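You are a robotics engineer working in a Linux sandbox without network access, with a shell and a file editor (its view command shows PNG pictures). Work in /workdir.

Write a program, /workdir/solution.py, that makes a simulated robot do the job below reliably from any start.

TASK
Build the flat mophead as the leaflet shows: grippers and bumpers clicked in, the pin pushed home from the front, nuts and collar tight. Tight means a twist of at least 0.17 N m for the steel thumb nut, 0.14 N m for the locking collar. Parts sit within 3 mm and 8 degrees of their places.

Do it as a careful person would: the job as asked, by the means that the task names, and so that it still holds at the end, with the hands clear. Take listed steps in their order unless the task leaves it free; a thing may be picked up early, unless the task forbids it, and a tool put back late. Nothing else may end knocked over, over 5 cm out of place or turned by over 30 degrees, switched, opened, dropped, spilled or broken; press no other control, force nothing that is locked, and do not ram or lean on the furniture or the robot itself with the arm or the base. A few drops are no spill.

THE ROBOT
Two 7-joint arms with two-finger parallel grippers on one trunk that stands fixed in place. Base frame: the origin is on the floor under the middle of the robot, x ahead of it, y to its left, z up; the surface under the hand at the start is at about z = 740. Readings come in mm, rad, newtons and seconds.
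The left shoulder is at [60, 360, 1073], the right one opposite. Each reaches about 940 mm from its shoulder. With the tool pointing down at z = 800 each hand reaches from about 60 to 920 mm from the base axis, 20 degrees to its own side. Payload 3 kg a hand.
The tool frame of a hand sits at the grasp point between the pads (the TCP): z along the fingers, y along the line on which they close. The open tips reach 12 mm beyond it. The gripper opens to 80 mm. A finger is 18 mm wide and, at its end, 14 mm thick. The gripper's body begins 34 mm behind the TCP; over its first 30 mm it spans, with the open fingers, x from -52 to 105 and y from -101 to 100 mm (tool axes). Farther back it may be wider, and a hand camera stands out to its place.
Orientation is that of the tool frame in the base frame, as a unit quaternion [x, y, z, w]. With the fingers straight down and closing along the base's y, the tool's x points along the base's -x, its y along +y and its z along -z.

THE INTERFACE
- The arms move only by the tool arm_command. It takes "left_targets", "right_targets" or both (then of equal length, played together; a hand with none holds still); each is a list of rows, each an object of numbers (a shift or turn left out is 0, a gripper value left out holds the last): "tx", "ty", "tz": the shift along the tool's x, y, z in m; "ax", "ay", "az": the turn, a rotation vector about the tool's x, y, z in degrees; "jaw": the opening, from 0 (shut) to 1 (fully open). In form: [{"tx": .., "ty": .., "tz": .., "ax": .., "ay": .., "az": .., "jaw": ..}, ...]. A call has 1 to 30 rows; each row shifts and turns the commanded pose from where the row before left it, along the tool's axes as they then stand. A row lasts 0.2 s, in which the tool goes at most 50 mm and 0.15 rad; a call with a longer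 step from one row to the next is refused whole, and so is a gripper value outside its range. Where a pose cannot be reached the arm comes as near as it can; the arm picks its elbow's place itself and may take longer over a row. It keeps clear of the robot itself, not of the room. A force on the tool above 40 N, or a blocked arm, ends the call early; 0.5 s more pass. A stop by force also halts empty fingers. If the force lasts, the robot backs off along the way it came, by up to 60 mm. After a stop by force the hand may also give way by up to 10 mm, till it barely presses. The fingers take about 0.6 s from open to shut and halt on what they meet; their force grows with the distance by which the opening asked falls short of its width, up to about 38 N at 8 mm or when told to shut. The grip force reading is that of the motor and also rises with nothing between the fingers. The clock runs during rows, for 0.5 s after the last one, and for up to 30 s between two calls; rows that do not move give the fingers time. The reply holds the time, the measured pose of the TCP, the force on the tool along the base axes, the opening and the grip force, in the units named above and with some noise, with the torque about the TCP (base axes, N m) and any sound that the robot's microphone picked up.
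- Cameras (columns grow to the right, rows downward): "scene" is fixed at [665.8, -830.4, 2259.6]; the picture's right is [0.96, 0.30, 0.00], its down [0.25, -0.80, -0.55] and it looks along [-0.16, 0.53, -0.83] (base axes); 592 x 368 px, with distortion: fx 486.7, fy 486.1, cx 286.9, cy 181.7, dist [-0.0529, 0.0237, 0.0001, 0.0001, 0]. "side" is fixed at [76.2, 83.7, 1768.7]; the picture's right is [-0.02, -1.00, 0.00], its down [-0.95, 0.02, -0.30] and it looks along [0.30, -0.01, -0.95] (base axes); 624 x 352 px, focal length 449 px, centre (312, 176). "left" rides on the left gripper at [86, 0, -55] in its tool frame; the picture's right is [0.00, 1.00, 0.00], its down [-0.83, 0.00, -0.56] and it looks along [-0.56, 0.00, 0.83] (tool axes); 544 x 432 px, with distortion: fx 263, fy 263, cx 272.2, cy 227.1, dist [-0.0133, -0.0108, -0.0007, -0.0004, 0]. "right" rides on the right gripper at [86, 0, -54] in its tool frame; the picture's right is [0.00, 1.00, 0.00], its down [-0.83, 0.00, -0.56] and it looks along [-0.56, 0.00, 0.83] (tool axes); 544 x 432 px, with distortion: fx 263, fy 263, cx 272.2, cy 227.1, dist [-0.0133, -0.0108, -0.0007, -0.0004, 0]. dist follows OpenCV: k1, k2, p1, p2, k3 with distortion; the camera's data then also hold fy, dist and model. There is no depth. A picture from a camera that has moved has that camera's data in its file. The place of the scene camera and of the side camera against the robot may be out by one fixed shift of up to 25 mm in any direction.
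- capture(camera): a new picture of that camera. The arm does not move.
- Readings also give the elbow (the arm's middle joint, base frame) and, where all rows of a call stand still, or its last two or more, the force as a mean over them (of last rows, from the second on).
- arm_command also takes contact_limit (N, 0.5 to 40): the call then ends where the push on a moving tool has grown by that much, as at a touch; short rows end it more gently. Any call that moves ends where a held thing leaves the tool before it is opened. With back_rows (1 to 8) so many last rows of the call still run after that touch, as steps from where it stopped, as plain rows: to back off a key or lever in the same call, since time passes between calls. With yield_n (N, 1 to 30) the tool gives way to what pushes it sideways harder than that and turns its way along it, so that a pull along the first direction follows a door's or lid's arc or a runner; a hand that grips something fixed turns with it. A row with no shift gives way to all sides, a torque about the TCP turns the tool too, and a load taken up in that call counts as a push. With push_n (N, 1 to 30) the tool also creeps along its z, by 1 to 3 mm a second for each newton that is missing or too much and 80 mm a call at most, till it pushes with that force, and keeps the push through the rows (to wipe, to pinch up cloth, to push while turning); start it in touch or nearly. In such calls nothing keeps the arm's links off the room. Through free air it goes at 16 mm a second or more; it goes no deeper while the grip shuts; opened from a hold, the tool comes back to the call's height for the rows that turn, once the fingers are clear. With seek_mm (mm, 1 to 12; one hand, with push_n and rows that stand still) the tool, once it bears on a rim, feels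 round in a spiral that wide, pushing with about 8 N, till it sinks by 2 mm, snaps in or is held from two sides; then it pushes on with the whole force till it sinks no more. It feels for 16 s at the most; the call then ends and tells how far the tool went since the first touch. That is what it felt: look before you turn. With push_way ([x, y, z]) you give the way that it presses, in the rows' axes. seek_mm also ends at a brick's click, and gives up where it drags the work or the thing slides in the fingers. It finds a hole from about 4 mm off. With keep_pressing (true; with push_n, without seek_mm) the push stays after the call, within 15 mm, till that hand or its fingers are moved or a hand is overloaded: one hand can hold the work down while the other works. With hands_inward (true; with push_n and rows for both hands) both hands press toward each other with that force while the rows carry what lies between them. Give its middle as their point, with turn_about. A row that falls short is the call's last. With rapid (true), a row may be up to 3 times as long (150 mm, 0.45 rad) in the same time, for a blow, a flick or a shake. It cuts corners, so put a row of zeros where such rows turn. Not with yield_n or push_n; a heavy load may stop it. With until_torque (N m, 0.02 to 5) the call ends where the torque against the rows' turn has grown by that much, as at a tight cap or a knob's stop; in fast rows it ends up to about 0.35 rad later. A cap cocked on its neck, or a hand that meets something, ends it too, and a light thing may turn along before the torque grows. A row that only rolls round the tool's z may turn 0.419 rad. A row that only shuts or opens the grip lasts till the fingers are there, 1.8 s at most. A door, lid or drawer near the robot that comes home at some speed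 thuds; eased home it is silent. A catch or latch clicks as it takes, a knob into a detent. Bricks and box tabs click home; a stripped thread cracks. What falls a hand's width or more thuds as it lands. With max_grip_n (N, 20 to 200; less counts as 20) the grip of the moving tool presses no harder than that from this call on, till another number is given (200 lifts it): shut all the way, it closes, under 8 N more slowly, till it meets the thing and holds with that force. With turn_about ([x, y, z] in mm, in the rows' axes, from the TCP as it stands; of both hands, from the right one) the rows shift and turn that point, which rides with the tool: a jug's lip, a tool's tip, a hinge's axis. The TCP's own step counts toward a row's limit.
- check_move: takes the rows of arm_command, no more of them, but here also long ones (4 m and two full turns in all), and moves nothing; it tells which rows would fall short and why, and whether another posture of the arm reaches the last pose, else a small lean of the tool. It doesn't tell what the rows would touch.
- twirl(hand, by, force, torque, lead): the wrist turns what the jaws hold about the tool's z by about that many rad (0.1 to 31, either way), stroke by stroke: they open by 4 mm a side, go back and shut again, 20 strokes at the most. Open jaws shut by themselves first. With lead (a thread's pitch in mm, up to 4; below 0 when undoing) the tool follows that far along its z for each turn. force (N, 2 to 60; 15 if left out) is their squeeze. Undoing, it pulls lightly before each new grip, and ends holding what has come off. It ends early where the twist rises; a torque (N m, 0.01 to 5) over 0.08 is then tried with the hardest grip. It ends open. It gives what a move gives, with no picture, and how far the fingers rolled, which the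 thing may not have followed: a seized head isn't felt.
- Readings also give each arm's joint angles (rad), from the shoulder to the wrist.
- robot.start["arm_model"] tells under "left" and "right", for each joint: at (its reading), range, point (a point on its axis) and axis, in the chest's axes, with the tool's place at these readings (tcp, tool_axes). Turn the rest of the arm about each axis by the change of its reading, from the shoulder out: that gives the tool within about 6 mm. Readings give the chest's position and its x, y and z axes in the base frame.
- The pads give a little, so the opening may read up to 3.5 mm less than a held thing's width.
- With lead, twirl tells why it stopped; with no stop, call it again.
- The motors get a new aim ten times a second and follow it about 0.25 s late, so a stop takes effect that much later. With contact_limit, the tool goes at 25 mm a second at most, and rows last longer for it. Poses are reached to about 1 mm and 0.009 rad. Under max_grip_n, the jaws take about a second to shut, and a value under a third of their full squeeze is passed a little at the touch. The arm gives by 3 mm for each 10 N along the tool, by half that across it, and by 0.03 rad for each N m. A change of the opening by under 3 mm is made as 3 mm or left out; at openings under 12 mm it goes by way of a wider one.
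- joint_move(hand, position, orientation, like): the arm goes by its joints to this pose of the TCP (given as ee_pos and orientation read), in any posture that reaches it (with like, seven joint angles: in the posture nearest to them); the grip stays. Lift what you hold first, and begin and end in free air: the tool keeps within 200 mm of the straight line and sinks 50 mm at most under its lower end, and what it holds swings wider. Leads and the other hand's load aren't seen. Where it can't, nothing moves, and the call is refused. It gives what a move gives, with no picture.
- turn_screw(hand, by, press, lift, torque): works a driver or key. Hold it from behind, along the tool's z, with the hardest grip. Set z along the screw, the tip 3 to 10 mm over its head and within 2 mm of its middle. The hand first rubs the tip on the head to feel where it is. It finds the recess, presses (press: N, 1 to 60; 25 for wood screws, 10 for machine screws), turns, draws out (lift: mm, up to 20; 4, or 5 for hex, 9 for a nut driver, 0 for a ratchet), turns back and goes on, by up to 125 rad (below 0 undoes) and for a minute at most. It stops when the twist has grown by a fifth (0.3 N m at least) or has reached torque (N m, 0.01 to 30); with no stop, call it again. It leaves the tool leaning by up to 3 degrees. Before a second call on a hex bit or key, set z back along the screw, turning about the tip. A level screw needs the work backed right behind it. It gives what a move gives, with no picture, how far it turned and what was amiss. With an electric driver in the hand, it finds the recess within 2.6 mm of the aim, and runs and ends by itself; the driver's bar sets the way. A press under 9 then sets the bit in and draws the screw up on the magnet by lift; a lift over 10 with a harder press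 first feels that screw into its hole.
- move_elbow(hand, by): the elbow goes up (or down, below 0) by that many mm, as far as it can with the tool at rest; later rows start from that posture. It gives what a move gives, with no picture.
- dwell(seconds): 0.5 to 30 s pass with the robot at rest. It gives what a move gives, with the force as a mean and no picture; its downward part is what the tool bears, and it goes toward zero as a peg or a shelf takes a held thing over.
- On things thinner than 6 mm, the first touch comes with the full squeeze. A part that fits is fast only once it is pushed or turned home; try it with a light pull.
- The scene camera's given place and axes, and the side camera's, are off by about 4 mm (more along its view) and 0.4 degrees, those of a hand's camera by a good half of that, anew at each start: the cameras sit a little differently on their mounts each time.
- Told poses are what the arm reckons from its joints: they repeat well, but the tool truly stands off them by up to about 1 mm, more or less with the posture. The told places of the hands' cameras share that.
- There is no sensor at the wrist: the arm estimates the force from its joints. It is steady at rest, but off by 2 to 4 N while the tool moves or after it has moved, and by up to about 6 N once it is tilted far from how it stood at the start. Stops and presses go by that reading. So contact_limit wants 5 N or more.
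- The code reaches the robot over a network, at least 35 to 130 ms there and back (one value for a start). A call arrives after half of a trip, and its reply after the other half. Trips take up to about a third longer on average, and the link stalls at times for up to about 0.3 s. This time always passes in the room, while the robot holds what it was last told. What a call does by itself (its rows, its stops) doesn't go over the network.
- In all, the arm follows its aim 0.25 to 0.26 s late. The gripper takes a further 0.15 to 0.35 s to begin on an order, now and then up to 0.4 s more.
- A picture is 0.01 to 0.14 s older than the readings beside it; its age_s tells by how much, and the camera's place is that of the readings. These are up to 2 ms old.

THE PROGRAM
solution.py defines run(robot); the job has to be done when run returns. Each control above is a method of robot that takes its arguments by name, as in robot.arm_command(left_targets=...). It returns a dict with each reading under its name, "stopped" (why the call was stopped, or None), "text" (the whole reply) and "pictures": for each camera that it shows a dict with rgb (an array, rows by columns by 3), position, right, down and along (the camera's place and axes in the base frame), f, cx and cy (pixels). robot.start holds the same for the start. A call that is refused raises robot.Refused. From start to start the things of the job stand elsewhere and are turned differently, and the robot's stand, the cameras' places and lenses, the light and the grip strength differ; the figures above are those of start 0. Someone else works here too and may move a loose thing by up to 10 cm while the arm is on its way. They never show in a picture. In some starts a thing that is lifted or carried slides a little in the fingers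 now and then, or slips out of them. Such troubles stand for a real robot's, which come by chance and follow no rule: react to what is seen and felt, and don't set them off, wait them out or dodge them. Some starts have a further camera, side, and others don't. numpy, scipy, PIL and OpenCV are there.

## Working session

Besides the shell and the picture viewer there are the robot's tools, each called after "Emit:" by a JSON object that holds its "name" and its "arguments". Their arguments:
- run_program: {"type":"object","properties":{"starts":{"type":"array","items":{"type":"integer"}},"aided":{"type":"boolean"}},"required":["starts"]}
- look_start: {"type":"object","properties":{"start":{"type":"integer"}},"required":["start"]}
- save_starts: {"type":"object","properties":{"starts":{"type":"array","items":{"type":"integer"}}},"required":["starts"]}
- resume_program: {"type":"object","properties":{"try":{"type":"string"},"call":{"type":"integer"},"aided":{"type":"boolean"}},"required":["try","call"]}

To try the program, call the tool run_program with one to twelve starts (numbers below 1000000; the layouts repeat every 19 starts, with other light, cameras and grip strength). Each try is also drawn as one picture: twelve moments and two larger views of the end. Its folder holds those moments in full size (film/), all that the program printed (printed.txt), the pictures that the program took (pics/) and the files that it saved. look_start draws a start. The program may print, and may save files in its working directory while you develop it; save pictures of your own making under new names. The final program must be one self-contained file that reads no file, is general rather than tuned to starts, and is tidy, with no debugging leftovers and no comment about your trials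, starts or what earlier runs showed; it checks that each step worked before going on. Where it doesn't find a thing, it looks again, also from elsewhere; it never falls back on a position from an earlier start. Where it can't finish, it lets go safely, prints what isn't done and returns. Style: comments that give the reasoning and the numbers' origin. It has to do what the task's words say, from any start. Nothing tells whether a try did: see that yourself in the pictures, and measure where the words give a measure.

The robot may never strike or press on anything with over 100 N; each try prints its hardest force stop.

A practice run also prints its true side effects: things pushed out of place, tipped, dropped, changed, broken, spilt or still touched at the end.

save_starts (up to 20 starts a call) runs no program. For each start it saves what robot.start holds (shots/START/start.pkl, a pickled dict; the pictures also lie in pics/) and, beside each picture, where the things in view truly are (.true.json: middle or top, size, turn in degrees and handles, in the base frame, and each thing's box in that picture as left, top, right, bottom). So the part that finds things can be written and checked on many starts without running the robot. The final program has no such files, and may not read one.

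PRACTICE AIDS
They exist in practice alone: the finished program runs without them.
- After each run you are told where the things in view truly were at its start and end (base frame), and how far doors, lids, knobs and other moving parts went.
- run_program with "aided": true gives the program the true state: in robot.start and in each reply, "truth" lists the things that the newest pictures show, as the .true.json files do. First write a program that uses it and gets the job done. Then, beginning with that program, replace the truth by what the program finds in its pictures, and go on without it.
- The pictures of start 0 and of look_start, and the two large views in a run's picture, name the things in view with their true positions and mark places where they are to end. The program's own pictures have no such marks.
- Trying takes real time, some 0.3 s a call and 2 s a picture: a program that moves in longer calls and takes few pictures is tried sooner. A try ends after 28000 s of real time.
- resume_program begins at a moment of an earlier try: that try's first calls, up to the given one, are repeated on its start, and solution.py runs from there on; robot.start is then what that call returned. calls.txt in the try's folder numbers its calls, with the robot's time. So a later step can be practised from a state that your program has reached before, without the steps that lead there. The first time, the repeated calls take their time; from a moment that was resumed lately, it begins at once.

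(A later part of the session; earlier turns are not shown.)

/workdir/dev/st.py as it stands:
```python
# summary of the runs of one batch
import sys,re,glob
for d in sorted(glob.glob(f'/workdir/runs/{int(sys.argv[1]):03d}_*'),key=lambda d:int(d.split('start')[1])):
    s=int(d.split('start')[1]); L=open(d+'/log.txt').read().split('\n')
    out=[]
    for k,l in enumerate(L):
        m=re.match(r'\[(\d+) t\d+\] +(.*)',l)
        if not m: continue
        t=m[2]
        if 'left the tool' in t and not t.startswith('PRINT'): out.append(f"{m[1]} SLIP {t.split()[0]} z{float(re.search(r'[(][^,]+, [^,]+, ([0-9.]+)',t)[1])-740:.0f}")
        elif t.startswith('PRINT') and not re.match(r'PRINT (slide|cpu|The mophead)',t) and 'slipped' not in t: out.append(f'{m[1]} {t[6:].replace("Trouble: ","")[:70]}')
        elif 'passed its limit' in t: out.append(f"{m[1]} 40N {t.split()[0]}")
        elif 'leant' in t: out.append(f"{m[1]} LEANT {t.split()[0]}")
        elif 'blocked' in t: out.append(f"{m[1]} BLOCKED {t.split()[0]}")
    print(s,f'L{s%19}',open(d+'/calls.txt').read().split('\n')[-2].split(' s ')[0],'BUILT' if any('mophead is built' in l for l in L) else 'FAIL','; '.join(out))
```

Emit:
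{"name": "run_program", "arguments": {"starts": [128,147,115,116,117,118,119,120,121,122,123,124], "aided": false}}

```text
start 128: the program ran to its end; ended at 1177 s after 570 calls; force stops 0; side effects: none; picture: runs/038_start128/film.png
truly, at the start (base frame, mm): bare mop frame middle [653.0, 64.0, 766.0], turned -95.0 degrees; saddle clamp middle [788.0, 124.0, 748.0], turned 84.0 degrees; saddle clamp middle [802.0, -324.0, 748.0], turned -104.0 degrees; swivel fork middle [793.0, 206.0, 762.0], turned -145.0 degrees; pole socket middle [588.0, -181.0, 761.0], turned 93.0 degrees; pivot pin middle [543.0, -46.0, 751.0], turned -89.0 degrees; cloth gripper middle [548.0, 393.0, 747.0], turned 105.0 degrees; cloth gripper middle [542.0, 260.0, 747.0], turned 105.0 degrees; cloth gripper middle [701.0, 422.0, 747.0], turned 99.0 degrees; cloth gripper middle [621.0, 304.0, 747.0], turned 75.0 degrees; end bumper middle [807.0, 331.0, 748.0], turned -82.0 degrees; steel thumb nut middle [543.0, -184.0, 747.0], turned 113.0 degrees; end bumper middle [838.0, -216.0, 748.0], turned -90.0 degrees; steel thumb nut middle [630.0, -289.0, 747.0], turned 60.0 degrees; locking collar middle [801.0, -15.0, 751.0], turned -169.0 degrees; pin rest middle [543.0, -46.0, 747.0], turned -89.0 degrees
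truly, at the end (base frame, mm): bare mop frame middle [654.0, 62.0, 766.0], turned -95.0 degrees; saddle clamp middle [659.0, 114.0, 766.0], turned 85.0 degrees; saddle clamp middle [650.0, 11.0, 766.0], turned -95.0 degrees; swivel fork middle [654.0, 62.0, 772.0], turned 85.0 degrees; pole socket middle [655.0, 62.0, 816.0], turned 85.0 degrees; pivot pin middle [647.0, 63.0, 784.0], turned -95.0 degrees; cloth gripper middle [642.0, 188.0, 758.0], turned 99.0 degrees; cloth gripper middle [689.0, 184.0, 758.0], turned 116.0 degrees; cloth gripper middle [666.0, -63.0, 758.0], turned 94.0 degrees; cloth gripper middle [619.0, -59.0, 758.0], turned 72.0 degrees; end bumper middle [670.0, 238.0, 758.0], turned -95.0 degrees; steel thumb nut middle [660.0, 126.0, 781.0], turned 133.0 degrees; end bumper middle [638.0, -113.0, 758.0], turned -96.0 degrees; steel thumb nut middle [648.0, -1.0, 781.0], turned 80.0 degrees; locking collar middle [655.0, 62.0, 857.0], turned -130.0 degrees; socket stand middle [673.0, -195.0, 751.0], turned -75.0 degrees
[311] Trouble: the part was not found, or no hand can get at it.
[570] The mophead is built.
[570] cpu 67 pics 128

start 147: the program ran to its end; ended at 1190 s after 575 calls; force stops 0; side effects: none; picture: runs/038_start147/film.png
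truly, at the start (base frame, mm): bare mop frame middle [653.0, 64.0, 766.0], turned -95.0 degrees; saddle clamp middle [788.0, 124.0, 748.0], turned 84.0 degrees; saddle clamp middle [802.0, -324.0, 748.0], turned -104.0 degrees; swivel fork middle [793.0, 206.0, 762.0], turned -145.0 degrees; pole socket middle [588.0, -181.0, 761.0], turned 93.0 degrees; pivot pin middle [543.0, -46.0, 751.0], turned -89.0 degrees; cloth gripper middle [548.0, 393.0, 747.0], turned 105.0 degrees; cloth gripper middle [542.0, 260.0, 747.0], turned 105.0 degrees; cloth gripper middle [701.0, 422.0, 747.0], turned 99.0 degrees; cloth gripper middle [621.0, 304.0, 747.0], turned 75.0 degrees; end bumper middle [807.0, 331.0, 748.0], turned -82.0 degrees; steel thumb nut middle [543.0, -184.0, 747.0], turned 113.0 degrees; end bumper middle [838.0, -216.0, 748.0], turned -90.0 degrees; steel thumb nut middle [630.0, -289.0, 747.0], turned 60.0 degrees; locking collar middle [801.0, -15.0, 751.0], turned -169.0 degrees; pin rest middle [543.0, -46.0, 747.0], turned -89.0 degrees
truly, at the end (base frame, mm): bare mop frame middle [649.0, 67.0, 766.0], turned -94.0 degrees; saddle clamp middle [653.0, 118.0, 766.0], turned 86.0 degrees; saddle clamp middle [645.0, 16.0, 766.0], turned -94.0 degrees; swivel fork middle [650.0, 67.0, 772.0], turned 86.0 degrees; pole socket middle [650.0, 67.0, 816.0], turned 86.0 degrees; pivot pin middle [642.0, 68.0, 784.0], turned -94.0 degrees; cloth gripper middle [635.0, 192.0, 758.0], turned 100.0 degrees; cloth gripper middle [683.0, 189.0, 758.0], turned 115.0 degrees; cloth gripper middle [616.0, -55.0, 758.0], turned 95.0 degrees; cloth gripper middle [663.0, -59.0, 758.0], turned 75.0 degrees; end bumper middle [663.0, 242.0, 758.0], turned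 -94.0 degrees; steel thumb nut middle [644.0, 3.0, 781.0], turned 120.0 degrees; end bumper middle [635.0, -109.0, 758.0], turned -94.0 degrees; steel thumb nut middle [654.0, 131.0, 781.0], turned 83.0 degrees; locking collar middle [650.0, 67.0, 857.0], turned -129.0 degrees; socket stand middle [673.0, -195.0, 751.0], turned -75.0 degrees
[207] slide clamp [-0.75 -0.02  1.31] [ 0.    1.33 -0.07]
[231] slide clamp [-0.46 -0.05  1.68] [-0.07 -0.51 -0.06]
[575] The mophead is built.
[575] cpu 57 pics 121

start 115: the program ran to its end; ended at 1155 s after 516 calls; force stops 0; side effects: none; picture: runs/038_start115/film.png
truly, at the start (base frame, mm): bare mop frame middle [564.0, -13.0, 766.0], turned -80.0 degrees; saddle clamp middle [403.0, 116.0, 748.0], turned -91.0 degrees; saddle clamp middle [683.0, -328.0, 748.0], turned -177.0 degrees; swivel fork middle [685.0, 156.0, 762.0], turned -111.0 degrees; pole socket middle [686.0, -14.0, 788.0], turned 33.0 degrees; pivot pin middle [412.0, 16.0, 751.0], turned -63.0 degrees; cloth gripper middle [495.0, 369.0, 747.0], turned 111.0 degrees; cloth gripper middle [485.0, 285.0, 747.0], turned 95.0 degrees; cloth gripper middle [424.0, 294.0, 747.0], turned 120.0 degrees; cloth gripper middle [591.0, 229.0, 747.0], turned 71.0 degrees; end bumper middle [666.0, 285.0, 748.0], turned 172.0 degrees; steel thumb nut middle [462.0, -249.0, 747.0], turned 126.0 degrees; end bumper middle [753.0, -246.0, 748.0], turned -2.0 degrees; steel thumb nut middle [394.0, -254.0, 747.0], turned -25.0 degrees; locking collar middle [680.0, -82.0, 751.0], turned 96.0 degrees; socket stand middle [570.0, -280.0, 751.0], turned -90.0 degrees
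truly, at the end (base frame, mm): bare mop frame middle [564.0, -15.0, 766.0], turned -80.0 degrees; saddle clamp middle [573.0, -66.0, 766.0], turned -80.0 degrees; saddle clamp middle [555.0, 35.0, 766.0], turned 101.0 degrees; swivel fork middle [564.0, -15.0, 772.0], turned -80.0 degrees; pole socket middle [564.0, -15.0, 816.0], turned -80.0 degrees; pivot pin middle [557.0, -16.0, 784.0], turned -81.0 degrees; cloth gripper middle [519.0, 103.0, 758.0], turned 121.0 degrees; cloth gripper middle [609.0, -133.0, 758.0], turned 30.0 degrees; cloth gripper middle [562.0, -142.0, 758.0], turned 55.0 degrees; cloth gripper middle [566.0, 111.0, 758.0], turned 94.0 degrees; end bumper middle [533.0, 158.0, 758.0], turned -80.0 degrees; steel thumb nut middle [575.0, -78.0, 781.0], turned 121.0 degrees; end bumper middle [594.0, -189.0, 758.0], turned -80.0 degrees; steel thumb nut middle [553.0, 48.0, 781.0], turned -2.0 degrees; locking collar middle [564.0, -15.0, 857.0], turned 151.0 degrees; socket stand middle [570.0, -280.0, 751.0], turned -90.0 degrees
[516] The mophead is built.
[516] cpu 40 pics 104

start 116: the program ran to its end; ended at 1069 s after 504 calls; force stops 0; side effects: none; picture: runs/038_start116/film.png
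truly, at the start (base frame, mm): bare mop frame middle [550.0, 40.0, 766.0], turned -95.0 degrees; saddle clamp middle [657.0, 34.0, 748.0], turned 179.0 degrees; saddle clamp middle [439.0, 187.0, 748.0], turned -173.0 degrees; swivel fork middle [732.0, 433.0, 762.0], turned 161.0 degrees; pole socket middle [504.0, -379.0, 788.0], turned 18.0 degrees; pivot pin middle [429.0, -13.0, 748.0], turned 40.0 degrees; cloth gripper middle [602.0, 413.0, 747.0], turned 100.0 degrees; cloth gripper middle [468.0, 366.0, 747.0], turned 102.0 degrees; cloth gripper middle [449.0, 312.0, 747.0], turned 65.0 degrees; cloth gripper middle [532.0, 368.0, 747.0], turned 83.0 degrees; end bumper middle [680.0, 299.0, 748.0], turned 93.0 degrees; steel thumb nut middle [478.0, -198.0, 747.0], turned 55.0 degrees; end bumper middle [679.0, -251.0, 748.0], turned -113.0 degrees; steel thumb nut middle [417.0, -291.0, 747.0], turned 124.0 degrees; locking collar middle [655.0, -75.0, 751.0], turned 88.0 degrees; socket stand middle [570.0, -230.0, 751.0], turned -90.0 degrees
truly, at the end (base frame, mm): bare mop frame middle [552.0, 40.0, 766.0], turned -95.0 degrees; saddle clamp middle [556.0, 92.0, 766.0], turned 85.0 degrees; saddle clamp middle [548.0, -12.0, 766.0], turned -95.0 degrees; swivel fork middle [552.0, 39.0, 772.0], turned 85.0 degrees; pole socket middle [552.0, 39.0, 816.0], turned 85.0 degrees; pivot pin middle [545.0, 40.0, 784.0], turned -94.0 degrees; cloth gripper middle [538.0, 165.0, 758.0], turned 95.0 degrees; cloth gripper middle [517.0, -82.0, 758.0], turned 117.0 degrees; cloth gripper middle [565.0, -86.0, 758.0], turned 59.0 degrees; cloth gripper middle [586.0, 161.0, 758.0], turned 80.0 degrees; end bumper middle [566.0, 215.0, 758.0], turned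 85.0 degrees; steel thumb nut middle [546.0, -24.0, 781.0], turned 63.0 degrees; end bumper middle [537.0, -136.0, 758.0], turned -95.0 degrees; steel thumb nut middle [557.0, 104.0, 781.0], turned 114.0 degrees; locking collar middle [552.0, 39.0, 857.0], turned 84.0 degrees; socket stand middle [570.0, -230.0, 751.0], turned -90.0 degrees
[203] slide clamp [-0.58 -0.04  3.44] [0.32 1.38 0.13]
[504] The mophead is built.
[504] cpu 39 pics 104

start 117: the program ran to its end; ended at 1162 s after 552 calls; force stops 0; side effects: none; picture: runs/038_start117/film.png
truly, at the start (base frame, mm): bare mop frame middle [519.0, 4.0, 766.0], turned -94.0 degrees; saddle clamp middle [660.0, 43.0, 748.0], turned 8.0 degrees; saddle clamp middle [426.0, -296.0, 748.0], turned 72.0 degrees; swivel fork middle [633.0, 207.0, 762.0], turned 26.0 degrees; pole socket middle [389.0, -149.0, 788.0], turned 42.0 degrees; pivot pin middle [403.0, 126.0, 751.0], turned -66.0 degrees; cloth gripper middle [403.0, 226.0, 747.0], turned 74.0 degrees; cloth gripper middle [397.0, 314.0, 747.0], turned 78.0 degrees; cloth gripper middle [592.0, 325.0, 747.0], turned 121.0 degrees; cloth gripper middle [469.0, 248.0, 747.0], turned 87.0 degrees; end bumper middle [644.0, 267.0, 748.0], turned -92.0 degrees; steel thumb nut middle [427.0, -215.0, 747.0], turned 110.0 degrees; end bumper middle [645.0, -206.0, 748.0], turned -45.0 degrees; steel thumb nut middle [535.0, -360.0, 747.0], turned -32.0 degrees; locking collar middle [675.0, -44.0, 751.0], turned 82.0 degrees; leaflet middle [817.0, 16.0, 873.0], turned -89.0 degrees
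truly, at the end (base frame, mm): bare mop frame middle [521.0, 8.0, 766.0], turned -95.0 degrees; saddle clamp middle [516.0, -42.0, 766.0], turned -96.0 degrees; saddle clamp middle [525.0, 60.0, 766.0], turned 85.0 degrees; swivel fork middle [521.0, 9.0, 772.0], turned -95.0 degrees; pole socket middle [521.0, 9.0, 816.0], turned 85.0 degrees; pivot pin middle [514.0, 9.0, 784.0], turned -95.0 degrees; cloth gripper middle [487.0, -113.0, 758.0], turned -6.0 degrees; cloth gripper middle [534.0, -117.0, 758.0], turned 89.0 degrees; cloth gripper middle [508.0, 134.0, 758.0], turned 116.0 degrees; cloth gripper middle [556.0, 130.0, 758.0], turned 97.0 degrees; end bumper middle [536.0, 184.0, 758.0], turned -95.0 degrees; steel thumb nut middle [527.0, 72.0, 781.0], turned 86.0 degrees; end bumper middle [506.0, -167.0, 758.0], turned 85.0 degrees; steel thumb nut middle [516.0, -55.0, 781.0], turned -11.0 degrees; locking collar middle [521.0, 9.0, 857.0], turned 18.0 degrees; socket stand middle [520.0, -280.0, 751.0], turned -90.0 degrees
[222] Trouble: the clamp is not where it was.
[406] slide socket [-0.46  0.05  1.01] [ 0.09 -0.6   0.18]
[424] Trouble: the pin has slipped from the fingers.
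[458] slide pin [-0.86 -0.04  2.56] [ 0.09 -4.5  -0.31]
[552] The mophead is built.
[552] cpu 56 pics 125

start 118: the program ran to its end; ended at 1288 s after 724 calls; force stops 1, the hardest at 40 N; side effects: none; picture: runs/038_start118/film.png
truly, at the start (base frame, mm): bare mop frame middle [610.0, 23.0, 766.0], turned -89.0 degrees; saddle clamp middle [457.0, 106.0, 748.0], turned 41.0 degrees; saddle clamp middle [482.0, -134.0, 748.0], turned 78.0 degrees; swivel fork middle [746.0, 56.0, 762.0], turned -30.0 degrees; pole socket middle [582.0, -206.0, 788.0], turned 163.0 degrees; pivot pin middle [478.0, -54.0, 747.0], turned 78.0 degrees; cloth gripper middle [509.0, 205.0, 747.0], turned -133.0 degrees; cloth gripper middle [545.0, 270.0, 747.0], turned 99.0 degrees; cloth gripper middle [627.0, 358.0, 747.0], turned -82.0 degrees; cloth gripper middle [605.0, 276.0, 747.0], turned 89.0 degrees; end bumper middle [712.0, 330.0, 748.0], turned -57.0 degrees; steel thumb nut middle [491.0, -210.0, 747.0], turned 117.0 degrees; end bumper middle [726.0, -226.0, 748.0], turned -69.0 degrees; steel thumb nut middle [443.0, -265.0, 747.0], turned -156.0 degrees; locking collar middle [750.0, -105.0, 751.0], turned -65.0 degrees; socket stand middle [620.0, -280.0, 751.0], turned -90.0 degrees
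truly, at the end (base frame, mm): bare mop frame middle [621.0, 24.0, 766.0], turned -85.0 degrees; saddle clamp middle [625.0, -28.0, 766.0], turned -86.0 degrees; saddle clamp middle [616.0, 75.0, 766.0], turned 95.0 degrees; swivel fork middle [621.0, 24.0, 772.0], turned -86.0 degrees; pole socket middle [619.0, 55.0, 797.0], turned -86.0 degrees; pivot pin middle [535.0, 23.0, 748.0], turned -89.0 degrees; cloth gripper middle [586.0, 145.0, 758.0], turned -114.0 degrees; cloth gripper middle [655.0, -98.0, 758.0], turned 28.0 degrees; cloth gripper middle [634.0, 150.0, 758.0], turned -82.0 degrees; cloth gripper middle [608.0, -102.0, 758.0], turned 94.0 degrees; end bumper middle [606.0, 199.0, 758.0], turned -85.0 degrees; steel thumb nut middle [626.0, -40.0, 781.0], turned 152.0 degrees; end bumper middle [636.0, -151.0, 759.0], turned 95.0 degrees; steel thumb nut middle [615.0, 88.0, 781.0], turned -140.0 degrees; locking collar middle [624.0, -13.0, 794.0], turned -176.0 degrees; socket stand middle [620.0, -280.0, 751.0], turned -90.0 degrees
[168] Trouble: the right hand was held up: stopped in row 3 (right hand): the force on the tool passed its limit at 40 N (the readings are from after the stop); the commanded pose is now the measured one.
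[244] Trouble: the clamp is not where it was.
[280] slide clamp [-0.78  0.    0.14] [ 0.2   0.7  -0.13]
[484] slide pin [ 1.41  0.02 -1.86] [-0.66 -0.29  0.6 ]
[520] Trouble: the pin is not home.
[559] Trouble: the socket is not in its place.
[599] Trouble: the socket is not in its place.
[640] Trouble: the socket is not in its place.
[682] Trouble: the socket is not in its place.
[708] Trouble: the part was not found, or no hand can get at it.
[724] Trouble: the part was not found, or no hand can get at it.
[724] Not done: collar 1 of 1, the last check of the pin.
[724] cpu 83 pics 181

start 119: the program ran to its end; ended at 1077 s after 488 calls; force stops 0; side effects: none; picture: runs/038_start119/film.png
truly, at the start (base frame, mm): bare mop frame middle [613.0, 61.0, 766.0], turned -92.0 degrees; saddle clamp middle [468.0, 412.0, 748.0], turned 139.0 degrees; saddle clamp middle [481.0, -280.0, 748.0], turned -17.0 degrees; swivel fork middle [732.0, 227.0, 762.0], turned -8.0 degrees; pole socket middle [733.0, -129.0, 788.0], turned -104.0 degrees; pivot pin middle [511.0, 119.0, 751.0], turned -91.0 degrees; cloth gripper middle [461.0, 290.0, 747.0], turned -166.0 degrees; cloth gripper middle [447.0, 228.0, 747.0], turned 109.0 degrees; cloth gripper middle [675.0, 404.0, 747.0], turned -99.0 degrees; cloth gripper middle [516.0, 206.0, 747.0], turned 125.0 degrees; end bumper middle [708.0, 312.0, 748.0], turned -79.0 degrees; steel thumb nut middle [545.0, -191.0, 747.0], turned -27.0 degrees; end bumper middle [732.0, -234.0, 748.0], turned -62.0 degrees; steel thumb nut middle [487.0, -160.0, 747.0], turned 120.0 degrees; locking collar middle [729.0, 28.0, 751.0], turned 80.0 degrees; socket stand middle [620.0, -230.0, 751.0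], turned -90.0 degrees
truly, at the end (base frame, mm): bare mop frame middle [612.0, 59.0, 766.0], turned -92.0 degrees; saddle clamp middle [614.0, 110.0, 766.0], turned 88.0 degrees; saddle clamp middle [611.0, 8.0, 766.0], turned -92.0 degrees; swivel fork middle [613.0, 59.0, 772.0], turned -92.0 degrees; pole socket middle [613.0, 59.0, 816.0], turned -91.0 degrees; pivot pin middle [606.0, 59.0, 784.0], turned -91.0 degrees; cloth gripper middle [633.0, -66.0, 758.0], turned -151.0 degrees; cloth gripper middle [585.0, -65.0, 757.0], turned 122.0 degrees; cloth gripper middle [640.0, 182.0, 758.0], turned -101.0 degrees; cloth gripper middle [592.0, 184.0, 758.0], turned 138.0 degrees; end bumper middle [617.0, 235.0, 758.0], turned -91.0 degrees; steel thumb nut middle [614.0, 123.0, 781.0], turned 14.0 degrees; end bumper middle [608.0, -117.0, 758.0], turned -91.0 degrees; steel thumb nut middle [611.0, -5.0, 781.0], turned 132.0 degrees; locking collar middle [613.0, 59.0, 857.0], turned -27.0 degrees; socket stand middle [620.0, -230.0, 751.0], turned -90.0 degrees
[165] slide bumper [ 0.02 -0.14  0.55] [0.38 0.99 0.32]
[488] The mophead is built.
[488] cpu 40 pics 104

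start 120: the program ran to its end; ended at 1090 s after 491 calls; force stops 0; side effects: none; picture: runs/038_start120/film.png
truly, at the start (base frame, mm): bare mop frame middle [665.0, 126.0, 766.0], turned -81.0 degrees; saddle clamp middle [804.0, 206.0, 748.0], turned 10.0 degrees; saddle clamp middle [576.0, -192.0, 748.0], turned 36.0 degrees; swivel fork middle [531.0, 262.0, 762.0], turned 126.0 degrees; pole socket middle [693.0, -330.0, 788.0], turned -44.0 degrees; pivot pin middle [505.0, 60.0, 747.0], turned -117.0 degrees; cloth gripper middle [544.0, 473.0, 747.0], turned 74.0 degrees; cloth gripper middle [497.0, 387.0, 747.0], turned 54.0 degrees; cloth gripper middle [605.0, 435.0, 747.0], turned 110.0 degrees; cloth gripper middle [651.0, 370.0, 747.0], turned 105.0 degrees; end bumper middle [753.0, 404.0, 748.0], turned -100.0 degrees; steel thumb nut middle [527.0, -74.0, 747.0], turned 88.0 degrees; end bumper middle [784.0, -163.0, 748.0], turned 148.0 degrees; steel thumb nut middle [646.0, -260.0, 747.0], turned -142.0 degrees; locking collar middle [808.0, 90.0, 751.0], turned 113.0 degrees; pin rest middle [542.0, 110.0, 747.0], turned -90.0 degrees
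truly, at the end (base frame, mm): bare mop frame middle [664.0, 125.0, 766.0], turned -81.0 degrees; saddle clamp middle [672.0, 74.0, 766.0], turned -81.0 degrees; saddle clamp middle [656.0, 176.0, 766.0], turned 99.0 degrees; swivel fork middle [664.0, 125.0, 772.0], turned 99.0 degrees; pole socket middle [664.0, 126.0, 816.0], turned -81.0 degrees; pivot pin middle [657.0, 125.0, 784.0], turned -81.0 degrees; cloth gripper middle [621.0, 244.0, 758.0], turned 68.0 degrees; cloth gripper middle [707.0, 7.0, 758.0], turned 68.0 degrees; cloth gripper middle [660.0, -1.0, 758.0], turned 105.0 degrees; cloth gripper middle [668.0, 251.0, 758.0], turned 114.0 degrees; end bumper middle [636.0, 299.0, 758.0], turned -81.0 degrees; steel thumb nut middle [674.0, 62.0, 781.0], turned 97.0 degrees; end bumper middle [692.0, -49.0, 758.0], turned 99.0 degrees; steel thumb nut middle [654.0, 188.0, 781.0], turned -45.0 degrees; locking collar middle [664.0, 126.0, 857.0], turned 53.0 degrees; pin rest middle [542.0, 110.0, 747.0], turned -90.0 degrees
[407] slide pin [-0.92 -1.09  0.96] [ 0.22  0.07 -0.08]
[491] The mophead is built.
[491] cpu 40 pics 104

start 121: the program ran to its end; ended at 1079 s after 508 calls; force stops 0; side effects: none; picture: runs/038_start121/film.png
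truly, at the start (base frame, mm): bare mop frame middle [645.0, 38.0, 766.0], turned -88.0 degrees; saddle clamp middle [740.0, 368.0, 748.0], turned -129.0 degrees; saddle clamp middle [785.0, -39.0, 748.0], turned 58.0 degrees; swivel fork middle [751.0, 112.0, 762.0], turned -93.0 degrees; pole socket middle [524.0, -431.0, 788.0], turned -64.0 degrees; pivot pin middle [533.0, -103.0, 747.0], turned -117.0 degrees; cloth gripper middle [548.0, 337.0, 747.0], turned 65.0 degrees; cloth gripper middle [496.0, 179.0, 747.0], turned 54.0 degrees; cloth gripper middle [505.0, 249.0, 747.0], turned 8.0 degrees; cloth gripper middle [675.0, 315.0, 747.0], turned 107.0 degrees; end bumper middle [765.0, 205.0, 748.0], turned -109.0 degrees; steel thumb nut middle [579.0, -200.0, 747.0], turned -43.0 degrees; end bumper middle [827.0, -245.0, 748.0], turned 31.0 degrees; steel thumb nut middle [645.0, -215.0, 747.0], turned 129.0 degrees; locking collar middle [735.0, -190.0, 751.0], turned -78.0 degrees; pin rest middle [542.0, 10.0, 747.0], turned -90.0 degrees
truly, at the end (base frame, mm): bare mop frame middle [646.0, 37.0, 766.0], turned -87.0 degrees; saddle clamp middle [648.0, -14.0, 766.0], turned -87.0 degrees; saddle clamp middle [644.0, 89.0, 766.0], turned 93.0 degrees; swivel fork middle [646.0, 38.0, 772.0], turned -87.0 degrees; pole socket middle [646.0, 38.0, 816.0], turned -87.0 degrees; pivot pin middle [639.0, 37.0, 784.0], turned -87.0 degrees; cloth gripper middle [616.0, 160.0, 758.0], turned 67.0 degrees; cloth gripper middle [628.0, -88.0, 758.0], turned 72.0 degrees; cloth gripper middle [664.0, 162.0, 758.0], turned 25.0 degrees; cloth gripper middle [676.0, -85.0, 758.0], turned 108.0 degrees; end bumper middle [637.0, 213.0, 758.0], turned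 -87.0 degrees; steel thumb nut middle [649.0, -26.0, 781.0], turned -27.0 degrees; end bumper middle [654.0, -138.0, 758.0], turned -88.0 degrees; steel thumb nut middle [643.0, 101.0, 781.0], turned 114.0 degrees; locking collar middle [646.0, 38.0, 857.0], turned -76.0 degrees; socket stand middle [670.0, -280.0, 751.0], turned -90.0 degrees
[413] slide pin [-4.33 -0.07  2.35] [-0.01 -2.39  0.08]
[508] The mophead is built.
[508] cpu 39 pics 108

start 122: the program ran to its end; ended at 1139 s after 532 calls; force stops 0; side effects: none; picture: runs/038_start122/film.png
truly, at the start (base frame, mm): bare mop frame middle [615.0, 55.0, 766.0], turned -85.0 degrees; saddle clamp middle [488.0, 155.0, 748.0], turned -80.0 degrees; saddle clamp middle [755.0, 114.0, 748.0], turned -167.0 degrees; swivel fork middle [766.0, 222.0, 762.0], turned 116.0 degrees; pole socket middle [599.0, -389.0, 788.0], turned -129.0 degrees; pivot pin middle [499.0, 1.0, 747.0], turned 129.0 degrees; cloth gripper middle [535.0, 380.0, 747.0], turned 81.0 degrees; cloth gripper middle [474.0, 353.0, 747.0], turned 80.0 degrees; cloth gripper middle [739.0, 407.0, 747.0], turned -18.0 degrees; cloth gripper middle [568.0, 284.0, 747.0], turned 64.0 degrees; end bumper middle [759.0, 351.0, 748.0], turned -79.0 degrees; steel thumb nut middle [462.0, -205.0, 747.0], turned 55.0 degrees; end bumper middle [711.0, -253.0, 748.0], turned -104.0 degrees; steel thumb nut middle [542.0, -242.0, 747.0], turned -119.0 degrees; locking collar middle [747.0, 5.0, 751.0], turned 76.0 degrees; socket stand middle [620.0, -230.0, 751.0], turned -90.0 degrees
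truly, at the end (base frame, mm): bare mop frame middle [619.0, 59.0, 766.0], turned -85.0 degrees; saddle clamp middle [624.0, 7.0, 766.0], turned -85.0 degrees; saddle clamp middle [613.0, 111.0, 766.0], turned 95.0 degrees; swivel fork middle [619.0, 59.0, 772.0], turned 95.0 degrees; pole socket middle [619.0, 59.0, 816.0], turned -85.0 degrees; pivot pin middle [612.0, 58.0, 784.0], turned -84.0 degrees; cloth gripper middle [583.0, 180.0, 758.0], turned 71.0 degrees; cloth gripper middle [654.0, -63.0, 758.0], turned 85.0 degrees; cloth gripper middle [606.0, -67.0, 758.0], turned -7.0 degrees; cloth gripper middle [631.0, 184.0, 758.0], turned 85.0 degrees; end bumper middle [602.0, 234.0, 758.0], turned -85.0 degrees; steel thumb nut middle [625.0, -5.0, 781.0], turned 15.0 degrees; end bumper middle [635.0, -117.0, 758.0], turned -84.0 degrees; steel thumb nut middle [613.0, 122.0, 781.0], turned -86.0 degrees; locking collar middle [619.0, 59.0, 857.0], turned 36.0 degrees; socket stand middle [620.0, -230.0, 751.0], turned -90.0 degrees
[25] Trouble: the cloth gripper is not where it was.
[532] The mophead is built.
[532] cpu 52 pics 114

start 123: the program ran to its end; ended at 1067 s after 504 calls; force stops 0; side effects: none; picture: runs/038_start123/film.png
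truly, at the start (base frame, mm): bare mop frame middle [552.0, 10.0, 766.0], turned -90.0 degrees; saddle clamp middle [411.0, 160.0, 748.0], turned -124.0 degrees; saddle clamp middle [419.0, -56.0, 748.0], turned 9.0 degrees; swivel fork middle [570.0, 420.0, 762.0], turned -28.0 degrees; pole socket middle [449.0, -137.0, 788.0], turned -21.0 degrees; pivot pin middle [426.0, 37.0, 748.0], turned -23.0 degrees; cloth gripper middle [433.0, 345.0, 747.0], turned 63.0 degrees; cloth gripper middle [446.0, 270.0, 747.0], turned 88.0 degrees; cloth gripper middle [498.0, 347.0, 747.0], turned 92.0 degrees; cloth gripper middle [577.0, 257.0, 747.0], turned -10.0 degrees; end bumper middle [663.0, 204.0, 748.0], turned -126.0 degrees; steel thumb nut middle [500.0, -265.0, 747.0], turned 76.0 degrees; end bumper middle [680.0, -290.0, 748.0], turned -68.0 degrees; steel thumb nut middle [453.0, -310.0, 747.0], turned 114.0 degrees; locking collar middle [669.0, -99.0, 751.0], turned -134.0 degrees; socket stand middle [570.0, -280.0, 751.0], turned -90.0 degrees
truly, at the end (base frame, mm): bare mop frame middle [550.0, 10.0, 766.0], turned -90.0 degrees; saddle clamp middle [551.0, -42.0, 766.0], turned -90.0 degrees; saddle clamp middle [550.0, 60.0, 766.0], turned 90.0 degrees; swivel fork middle [550.0, 9.0, 772.0], turned 90.0 degrees; pole socket middle [550.0, 9.0, 816.0], turned -90.0 degrees; pivot pin middle [543.0, 9.0, 784.0], turned -89.0 degrees; cloth gripper middle [527.0, -115.0, 758.0], turned -27.0 degrees; cloth gripper middle [575.0, -114.0, 758.0], turned 108.0 degrees; cloth gripper middle [525.0, 133.0, 758.0], turned 62.0 degrees; cloth gripper middle [573.0, 134.0, 758.0], turned 5.0 degrees; end bumper middle [549.0, 186.0, 758.0], turned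 -90.0 degrees; steel thumb nut middle [551.0, -54.0, 781.0], turned 120.0 degrees; end bumper middle [552.0, -166.0, 758.0], turned 90.0 degrees; steel thumb nut middle [550.0, 74.0, 781.0], turned 143.0 degrees; locking collar middle [550.0, 9.0, 857.0], turned -179.0 degrees; socket stand middle [570.0, -280.0, 751.0], turned -90.0 degrees
[387] slide socket [ 0.66  0.39 -0.64] [ 0.18 -0.7   0.29]
[504] The mophead is built.
[504] cpu 39 pics 108

start 124: the program ran to its end; ended at 1139 s after 520 calls; force stops 0; side effects: none; picture: runs/038_start124/film.png
truly, at the start (base frame, mm): bare mop frame middle [585.0, 36.0, 766.0], turned -90.0 degrees; saddle clamp middle [456.0, 208.0, 748.0], turned -14.0 degrees; saddle clamp middle [448.0, -125.0, 748.0], turned -107.0 degrees; swivel fork middle [459.0, 295.0, 762.0], turned -70.0 degrees; pole socket middle [708.0, 46.0, 788.0], turned 76.0 degrees; pivot pin middle [478.0, 1.0, 748.0], turned -167.0 degrees; cloth gripper middle [593.0, 389.0, 747.0], turned 94.0 degrees; cloth gripper middle [528.0, 275.0, 747.0], turned 96.0 degrees; cloth gripper middle [668.0, 213.0, 747.0], turned 73.0 degrees; cloth gripper middle [622.0, 289.0, 747.0], turned 91.0 degrees; end bumper middle [782.0, 257.0, 748.0], turned -68.0 degrees; steel thumb nut middle [456.0, -257.0, 747.0], turned 144.0 degrees; end bumper middle [740.0, -207.0, 748.0], turned -90.0 degrees; steel thumb nut middle [540.0, -242.0, 747.0], turned 33.0 degrees; locking collar middle [696.0, -83.0, 751.0], turned -51.0 degrees; socket stand middle [620.0, -280.0, 751.0], turned -90.0 degrees
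truly, at the end (base frame, mm): bare mop frame middle [587.0, 38.0, 766.0], turned -90.0 degrees; saddle clamp middle [587.0, 89.0, 766.0], turned 90.0 degrees; saddle clamp middle [587.0, -13.0, 766.0], turned -90.0 degrees; swivel fork middle [587.0, 38.0, 772.0], turned -90.0 degrees; pole socket middle [587.0, 38.0, 816.0], turned 90.0 degrees; pivot pin middle [580.0, 38.0, 784.0], turned -90.0 degrees; cloth gripper middle [610.0, 162.0, 758.0], turned 96.0 degrees; cloth gripper middle [563.0, -86.0, 758.0], turned 15.0 degrees; cloth gripper middle [611.0, -86.0, 758.0], turned 55.0 degrees; cloth gripper middle [562.0, 162.0, 758.0], turned 92.0 degrees; end bumper middle [586.0, 214.0, 758.0], turned -90.0 degrees; steel thumb nut middle [587.0, 102.0, 781.0], turned 170.0 degrees; end bumper middle [588.0, -138.0, 758.0], turned -90.0 degrees; steel thumb nut middle [587.0, -26.0, 781.0], turned 44.0 degrees; locking collar middle [587.0, 38.0, 857.0], turned -50.0 degrees; socket stand middle [620.0, -280.0, 751.0], turned -90.0 degrees
[49] Trouble: the cloth gripper is not where it was.
[111] slide gripper [1.33 0.06 2.06] [-0.03  2.63 -0.  ]
[520] The mophead is built.
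[520] cpu 55 pics 115
```

```bash
cd /workdir && python3 dev/st.py 38; python3 dev/lg.py 38/118 160 172 . 210 | grep -v "FIT sight"; python3 dev/lg.py 38/118 468 500 . 190 | grep -v "FIT sight\|refit_part pin"
```

```text
115 L1 516 1155.3 BUILT 
116 L2 496 1069.3 BUILT 
117 L3 552 1161.9 BUILT 222 the clamp is not where it was.; 424 SLIP try_routes<travel<lay<insert_pin z119
118 L4 724 1287.6 FAIL 168 40N press<mount; 168 the right hand was held up: stopped in row 3 (right hand): the force o; 244 the clamp is not where it was.; 520 the pin is not home.; 559 the socket is not in its place.; 599 the socket is not in its place.; 640 the socket is not in its place.; 682 the socket is not in its place.; 708 the part was not found, or no hand can get at it.; 724 the part was not found, or no hand can get at it.; 724 Not done: collar 1 of 1, the last check of the pin.
119 L5 488 1076.7 BUILT 
120 L6 491 1090.2 BUILT 
121 L7 508 1078.5 BUILT 
122 L8 532 1139.2 BUILT 25 the cloth gripper is not where it was.
123 L9 504 1067.0 BUILT 
124 L10 520 1139.3 BUILT 49 the cloth gripper is not where it was.
128 L14 567 1177.3 BUILT 311 the part was not found, or no hand can get at it.
147 L14 572 1189.7 BUILT 
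160 lower R 10 {cl: 5} (626.0 -152.8 774.5 -179.8 12.6) F[-2.8 -1.2 0.7] w27.6 STOP3 touch
161 lower R 8 {push_n: 8} (627.0 -153.6 773.5 -179.8 12.6) F[-3.7 -3.8 7. ] w27.6
162 lower R 1 (626.8 -153.6 773.5 -179.8 12.6) F[-1. -3.5 1.8] w27.6
163 lower R 8 {push_n: 26 seek_mm: 4} (627.2 -153.5 767.5 -179.6 12.9) F[-0.4 -1.2 2.8] w27.6 went: [0.1 0.0 -5.0] | STOP8 it sank and bears again or is held from two sides
164 let_go R 1 (627.4 -153.6 766.4 -179.6 12.7) F[-0.7 -0.3 -0.2] w37.6
165 mount R 3 (627.3 -153.3 816.6 -179.6 12.7) F[-1.7 -1.1 -0.6] w37.6
166 FIT refit_frame frame (609.5 23.7 740.4 -89.7 0.1) 0.81 n 248 d [-0.62 -0.16 0.35 -0.09 0.09 0.31]
166 FIT inspect bumper (610.4 -152.3 751.3 91.0 0.6) 0.99 n 136 d [-0.04 0.18 1.28 0.63 -0.1 0.7 ]
167 press R 1 (627.3 -153.3 816.6 -179.6 12.7) F[-1.7 -1.2 -0.5] w0.0
168 press R 3 (610.7 -152.2 801.2 -179.5 0.3) F[-2.2 -0.9 1. ] w0.0 STOP3 the force on the tool passed its limit at 40 N (the readings are from after the stop)
168 PRINT Trouble: the right hand was held up: STOP3 the force on the tool passed its limit at 40 N (the readings are from after the stop)
169 stand_clear R 1 (610.8 -152.3 801.1 -179.7 0.3) F[ 1.3 -1.5 2.6] w6.1
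170 stand_clear R 2 (611.1 -151.9 851.2 -179.5 0.2) F[ 0 -0.2 0.1] w6.1
171 try_routes R 1 (611.3 -152.2 869.2 -179.5 0.1) F[ 0.5 -1.4 0 ] w6.1
172 try_routes R J (439.9 -370.1 1034.3 -0.1 20.1) F[-0.3 -1.2 -0.6] w6.1
468 FIT refit_frame frame (608.2 27.1 740.1 -88.9 0.4) 0.77 n 363 d [-1.41 0.25 0.11 0.2 0.35 0.37]
468 FIT refit_part fork (607.8 27.2 750.4 -88.5 0.2) 0.84 n 64 d [-0.05 -0.37 0.42 0.05 0.14 0.34]
469 hold_frame L 1 (439.5 369.5 1035.0 -0.1 20.0) F[-0.8 -1.6 1.1] w0.0
470 try_routes L J (629.7 151.3 846.5 -138.9 0.3) F[-2.6 1.1 0.5] w0.0
471 hold_frame L 2 (630.3 151.7 782.4 -138.9 0.3) F[-1.1 0.1 0.4] w0.0
472 hold_frame L 7 {cl: 5} (629.3 151.2 777.4 -138.9 0.3) F[-0.5 -0.4 0.9] w0.0 STOP6 touch
473 hold_frame L 4 {push_n: 15.0} (629.5 151.1 777.3 -138.9 0.3) F[-5.7 1.8 13.9] w0.0
474 hold_frame L 8 {push_n: 30} (629.8 150.8 777.2 -138.8 0.3) F[-12.2 4.6 30.6] w0.0
475 insert_pin R 2 (524.5 24.7 792.8 -178.0 47.0) F[ 0.6 -0.9 -1.8] w14.1
476 FIT refit_frame frame (608.6 27.0 740.2 -88.9 0.4) 0.70 n 352 d [ 0.11 0.47 0.23 0.22 0.34 -0.06]
476 FIT refit_part fork (608.5 26.9 750.2 -88.5 0.1) 0.86 n 64 d [ 0.09 -0.1 0.17 0.07 0.11 0.42]
477 insert_pin R 2 (536.6 25.8 791.4 -178.0 47.5) F[ 1.6 -1.1 -1.6] w14.1
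478 FIT refit_frame frame (608.6 27.1 740.2 -88.9 0.4) 0.63 n 345 d [-0.01 0 0.19 0.18 0.31 0 ]
478 FIT refit_part fork (608.4 27.2 750.3 -88.0 0.2) 0.80 n 61 d [-0.15 -0.19 0.28 0.07 0.14 0.91]
479 insert_pin R 2 (539.3 24.9 791.3 -177.4 47.2) F[ 0.3 -2.5 -2. ] w14.1
480 insert_pin R 26 {cl: 6} (552.3 25.0 791.2 -177.5 47.2) F[-1.9 -1.8 -1.7] w14.1 STOP12 touch
481 insert_pin R 28 {cl: 13} (564.9 24.2 791.6 -177.8 47.0) F[-4.2 -5.1 -1.4] w14.1 STOP19 touch
482 insert_pin R 14 (526.7 25.2 791.4 -177.5 47.0) F[ 2.3 -1.5 -2.1] w14.1
483 insert_pin R 2 (525.2 24.9 791.8 -177.5 47.5) F[ 0.6 -1.9 -1. ] w14.1
484 PRINT slide pin [ 1.41 0.02 -1.86] [-0.66 -0.29 0.6 ]
484 FIT refit_frame frame (614.0 25.3 739.4 -88.7 0.2) 0.29 n 366 d [ 1.84 5.35 -0.65 -0.04 0.24 0.29]
484 FIT refit_frame frame (597.6 35.7 741.0 -91.2 0.1) 0.08 n 349 d [-0.74 -2.88 0.95 0.06 0.1 0.24]
484 FIT refit_frame frame (600.2 35.5 740.6 -89.2 0.0) 0.07 n 355 d [-0.6 -0.3 0.64 0.03 0 -0.26]
484 FIT refit_frame frame (598.6 35.3 739.9 -87.6 0.0) 0.03 n 354 d [-0.49 -1.89 -0.1 0 0.05 -1.15]
484 FIT refit_frame frame (609.3 31.1 737.4 -91.5 0.1) 0.18 n 377 d [ 3.94 0.93 -2.58 0.01 0.14 -0.06]
484 FIT refit_frame frame (611.8 35.8 740.8 -87.7 0.1) 0.07 n 360 d [-0.71 3.33 0.79 0.01 -0.13 1.22]
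484 FIT refit_frame frame (609.5 35.9 739.6 -85.3 0.1) 0.13 n 357 d [-0.76 1.09 -0.39 0.01 -0.14 1.19]
484 FIT refit_frame frame (617.7 35.4 738.6 -88.9 0.1) 0.11 n 389 d [-0.19 1.26 -1.4 -0.03 -0.04 2.57]
484 FIT refit_frame frame (617.1 30.2 736.3 -87.9 0.5) 0.22 n 380 d [ 4.97 0.51 -3.67 0.03 0.51 1.02]
484 FIT refit_frame frame (616.5 35.8 740.3 -86.6 0.0) 0.11 n 366 d [-0.63 0.05 0.32 0.04 -0.01 -0.13]
484 FIT refit_frame frame (602.2 26.4 739.9 -92.7 0.5) 0.13 n 357 d [ 0.43 1.54 -0.11 0.03 0.48 -1.29]
484 FIT refit_frame frame (601.2 25.5 741.4 -89.8 0.3) 0.10 n 352 d [ 1.46 0.57 1.37 0.06 0.27 -0.84]
484 FIT refit_frame frame (604.1 24.9 740.7 -85.7 0.2) 0.12 n 357 d [2.23 3.3 0.69 0.04 0.17 0.73]
484 FIT refit_frame frame (618.6 26.3 739.5 -86.5 0.7) 0.38 n 373 d [ 0.55 9.97 -0.45 0.44 0.49 4.94]
484 FIT refit_frame frame (614.0 25.3 739.4 -88.7 0.2) 0.29 n 366 d [ 1.84 5.35 -0.65 -0.04 0.24 0.29]
484 FIT refit_frame frame (608.2 25.5 740.7 -86.4 0.2) 0.13 n 357 d [ 1.56 -0.57 0.7 -0.02 0.22 0.03]
484 FIT refit_frame frame (615.3 25.9 740.1 -89.3 0.5) 0.11 n 364 d [ 1.28 -1.34 0.09 -0.08 0.46 2.11]
484 FIT refit_frame frame (617.0 25.9 739.8 -87.3 0.3) 0.30 n 364 d [ 1.29 0.34 -0.2 0.23 0.19 1.68]
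484 FIT refit_frame frame (620.8 26.3 740.4 -85.4 0.5) 0.76 n 370 d [1.18 4.09 0.4 0.49 0.15 1.01]
484 FIT refit_frame frame (598.9 16.2 739.0 -91.1 0.0) 0.09 n 347 d [ 2.79 -1.8 -0.98 0.03 0 0.35]
484 FIT refit_frame frame (602.5 17.4 738.8 -89.5 0.2) 0.09 n 352 d [ 1.58 1.66 -1.2 0.05 -0.18 -0.57]
484 FIT refit_frame frame (600.7 19.4 741.0 -86.2 0.0) 0.03 n 348 d [-0.5 -0.04 0.97 0.02 0.01 0.28]
484 FIT refit_frame frame (607.1 23.1 740.5 -91.7 0.1) 0.25 n 350 d [-3.99 -1.76 0.52 0.02 0.08 -0.24]
484 FIT refit_frame frame (612.2 20.6 742.5 -88.5 0.2) 0.14 n 350 d [-1.47 3.44 2.49 -0.04 0.19 0.41]
484 FIT refit_frame frame (608.9 18.1 739.3 -86.4 0.4) 0.12 n 369 d [ 0.99 0.09 -0.66 0.07 -0.4 0.06]
484 FIT refit_frame frame (618.2 20.1 740.3 -90.8 0.1) 0.07 n 362 d [-0.93 1.43 0.25 0.01 -0.13 0.61]
484 FIT refit_frame frame (615.0 21.4 743.6 -87.6 0.2) 0.19 n 352 d [-2.19 -1.69 3.56 -0.02 0.2 1.31]
484 FIT refit_frame frame (617.3 23.6 742.9 -86.7 0.3) 0.26 n 357 d [-4.4 0.84 2.86 0.07 -0.25 -0.23]
484 FIT refit_part fork (620.7 26.1 750.5 -85.9 0.1) 0.85 n 65 d [ 0.18 -0.14 0.52 0.01 0.08 -0.47]
485 insert_pin R 2 (548.0 22.1 789.7 -173.9 47.4) F[ 0.9 -1.6 -0.9] w14.1
486 FIT refit_frame frame (621.1 26.1 740.3 -85.4 0.4) 0.70 n 348 d [0.21 0.25 0.31 0.25 0.28 0.03]
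486 FIT refit_part fork (621.3 26.0 749.9 -85.3 0.1) 0.89 n 62 d [ 0.07 0.22 -0.14 0.08 0.04 0.14]
487 insert_pin R 2 (552.5 23.0 789.2 -173.9 47.4) F[ 1.3 -2.8 -1.5] w14.1
488 insert_pin R 26 {cl: 6} (556.4 22.9 789.2 -173.9 47.4) F[-0.4 -1.9 -1.3] w14.1 STOP6 touch
489 insert_pin R 8 {push_n: 12 seek_mm: 3} (590.6 27.0 799.5 -173.6 49.5) F[-1.6 -4.4 -0.6] w13.9 went: [33.3 3.8 10.8] | STOP8 it sank and bears again or is held from two sides
490 insert_pin R 12 {cl: 13} (591.6 25.8 792.4 -173.6 48.0) F[-5. -1.7 3.4] w14.1
491 let_go R 1 (591.8 25.3 791.9 -173.7 48.0) F[ 1. -2.5 -1.6] w23.9
492 insert_pin R 2 (564.2 23.1 789.4 -173.6 47.6) F[ 0.7 -2.9 -1.1] w23.9
493 insert_pin R 2 (561.7 24.7 792.0 -173.6 47.6) F[ 1. -1.9 -2.2] w23.9
494 FIT refit_frame frame (621.8 25.8 740.2 -85.1 0.4) 0.66 n 336 d [0.36 0.67 0.2 0.12 0.33 0.27]
494 FIT refit_part fork (622.3 25.9 750.2 -85.1 0.0) 0.62 n 32 d [-0.02 0.52 0.2 0.01 0 0.05]
495 push_pin_home R 1 (561.1 24.6 792.3 -173.7 48.1) F[ 1.4 -1.5 -2.3] w0.0
496 push_pin_home R 3 (567.4 21.2 788.1 -175.2 40.2) F[ 1.4 -2.3 -1.6] w0.0
497 push_pin_home R 10 {cl: (8.977)} (576.0 22.2 787.0 -175.1 39.7) F[ 0.2 -2.1 -1.4] w0.0
498 push_pin_home R 3 (562.2 24.7 792.6 -173.6 47.6) F[ 1.1 -2. -2. ] w0.0
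499 push_pin_home R 1 (562.3 24.9 792.1 -173.6 47.6) F[ 0.9 -0.8 -1.9] w30.0
500 FIT refit_frame frame (621.8 25.9 740.1 -85.1 0.4) 0.64 n 336 d [-0.16 0.09 0.11 0.14 0.39 0.02]
500 FIT refit_part fork (622.3 25.8 750.3 -84.6 0.0) 0.72 n 31 d [0.16 0.47 0.3 0.01 0.03 0.5 ]
```

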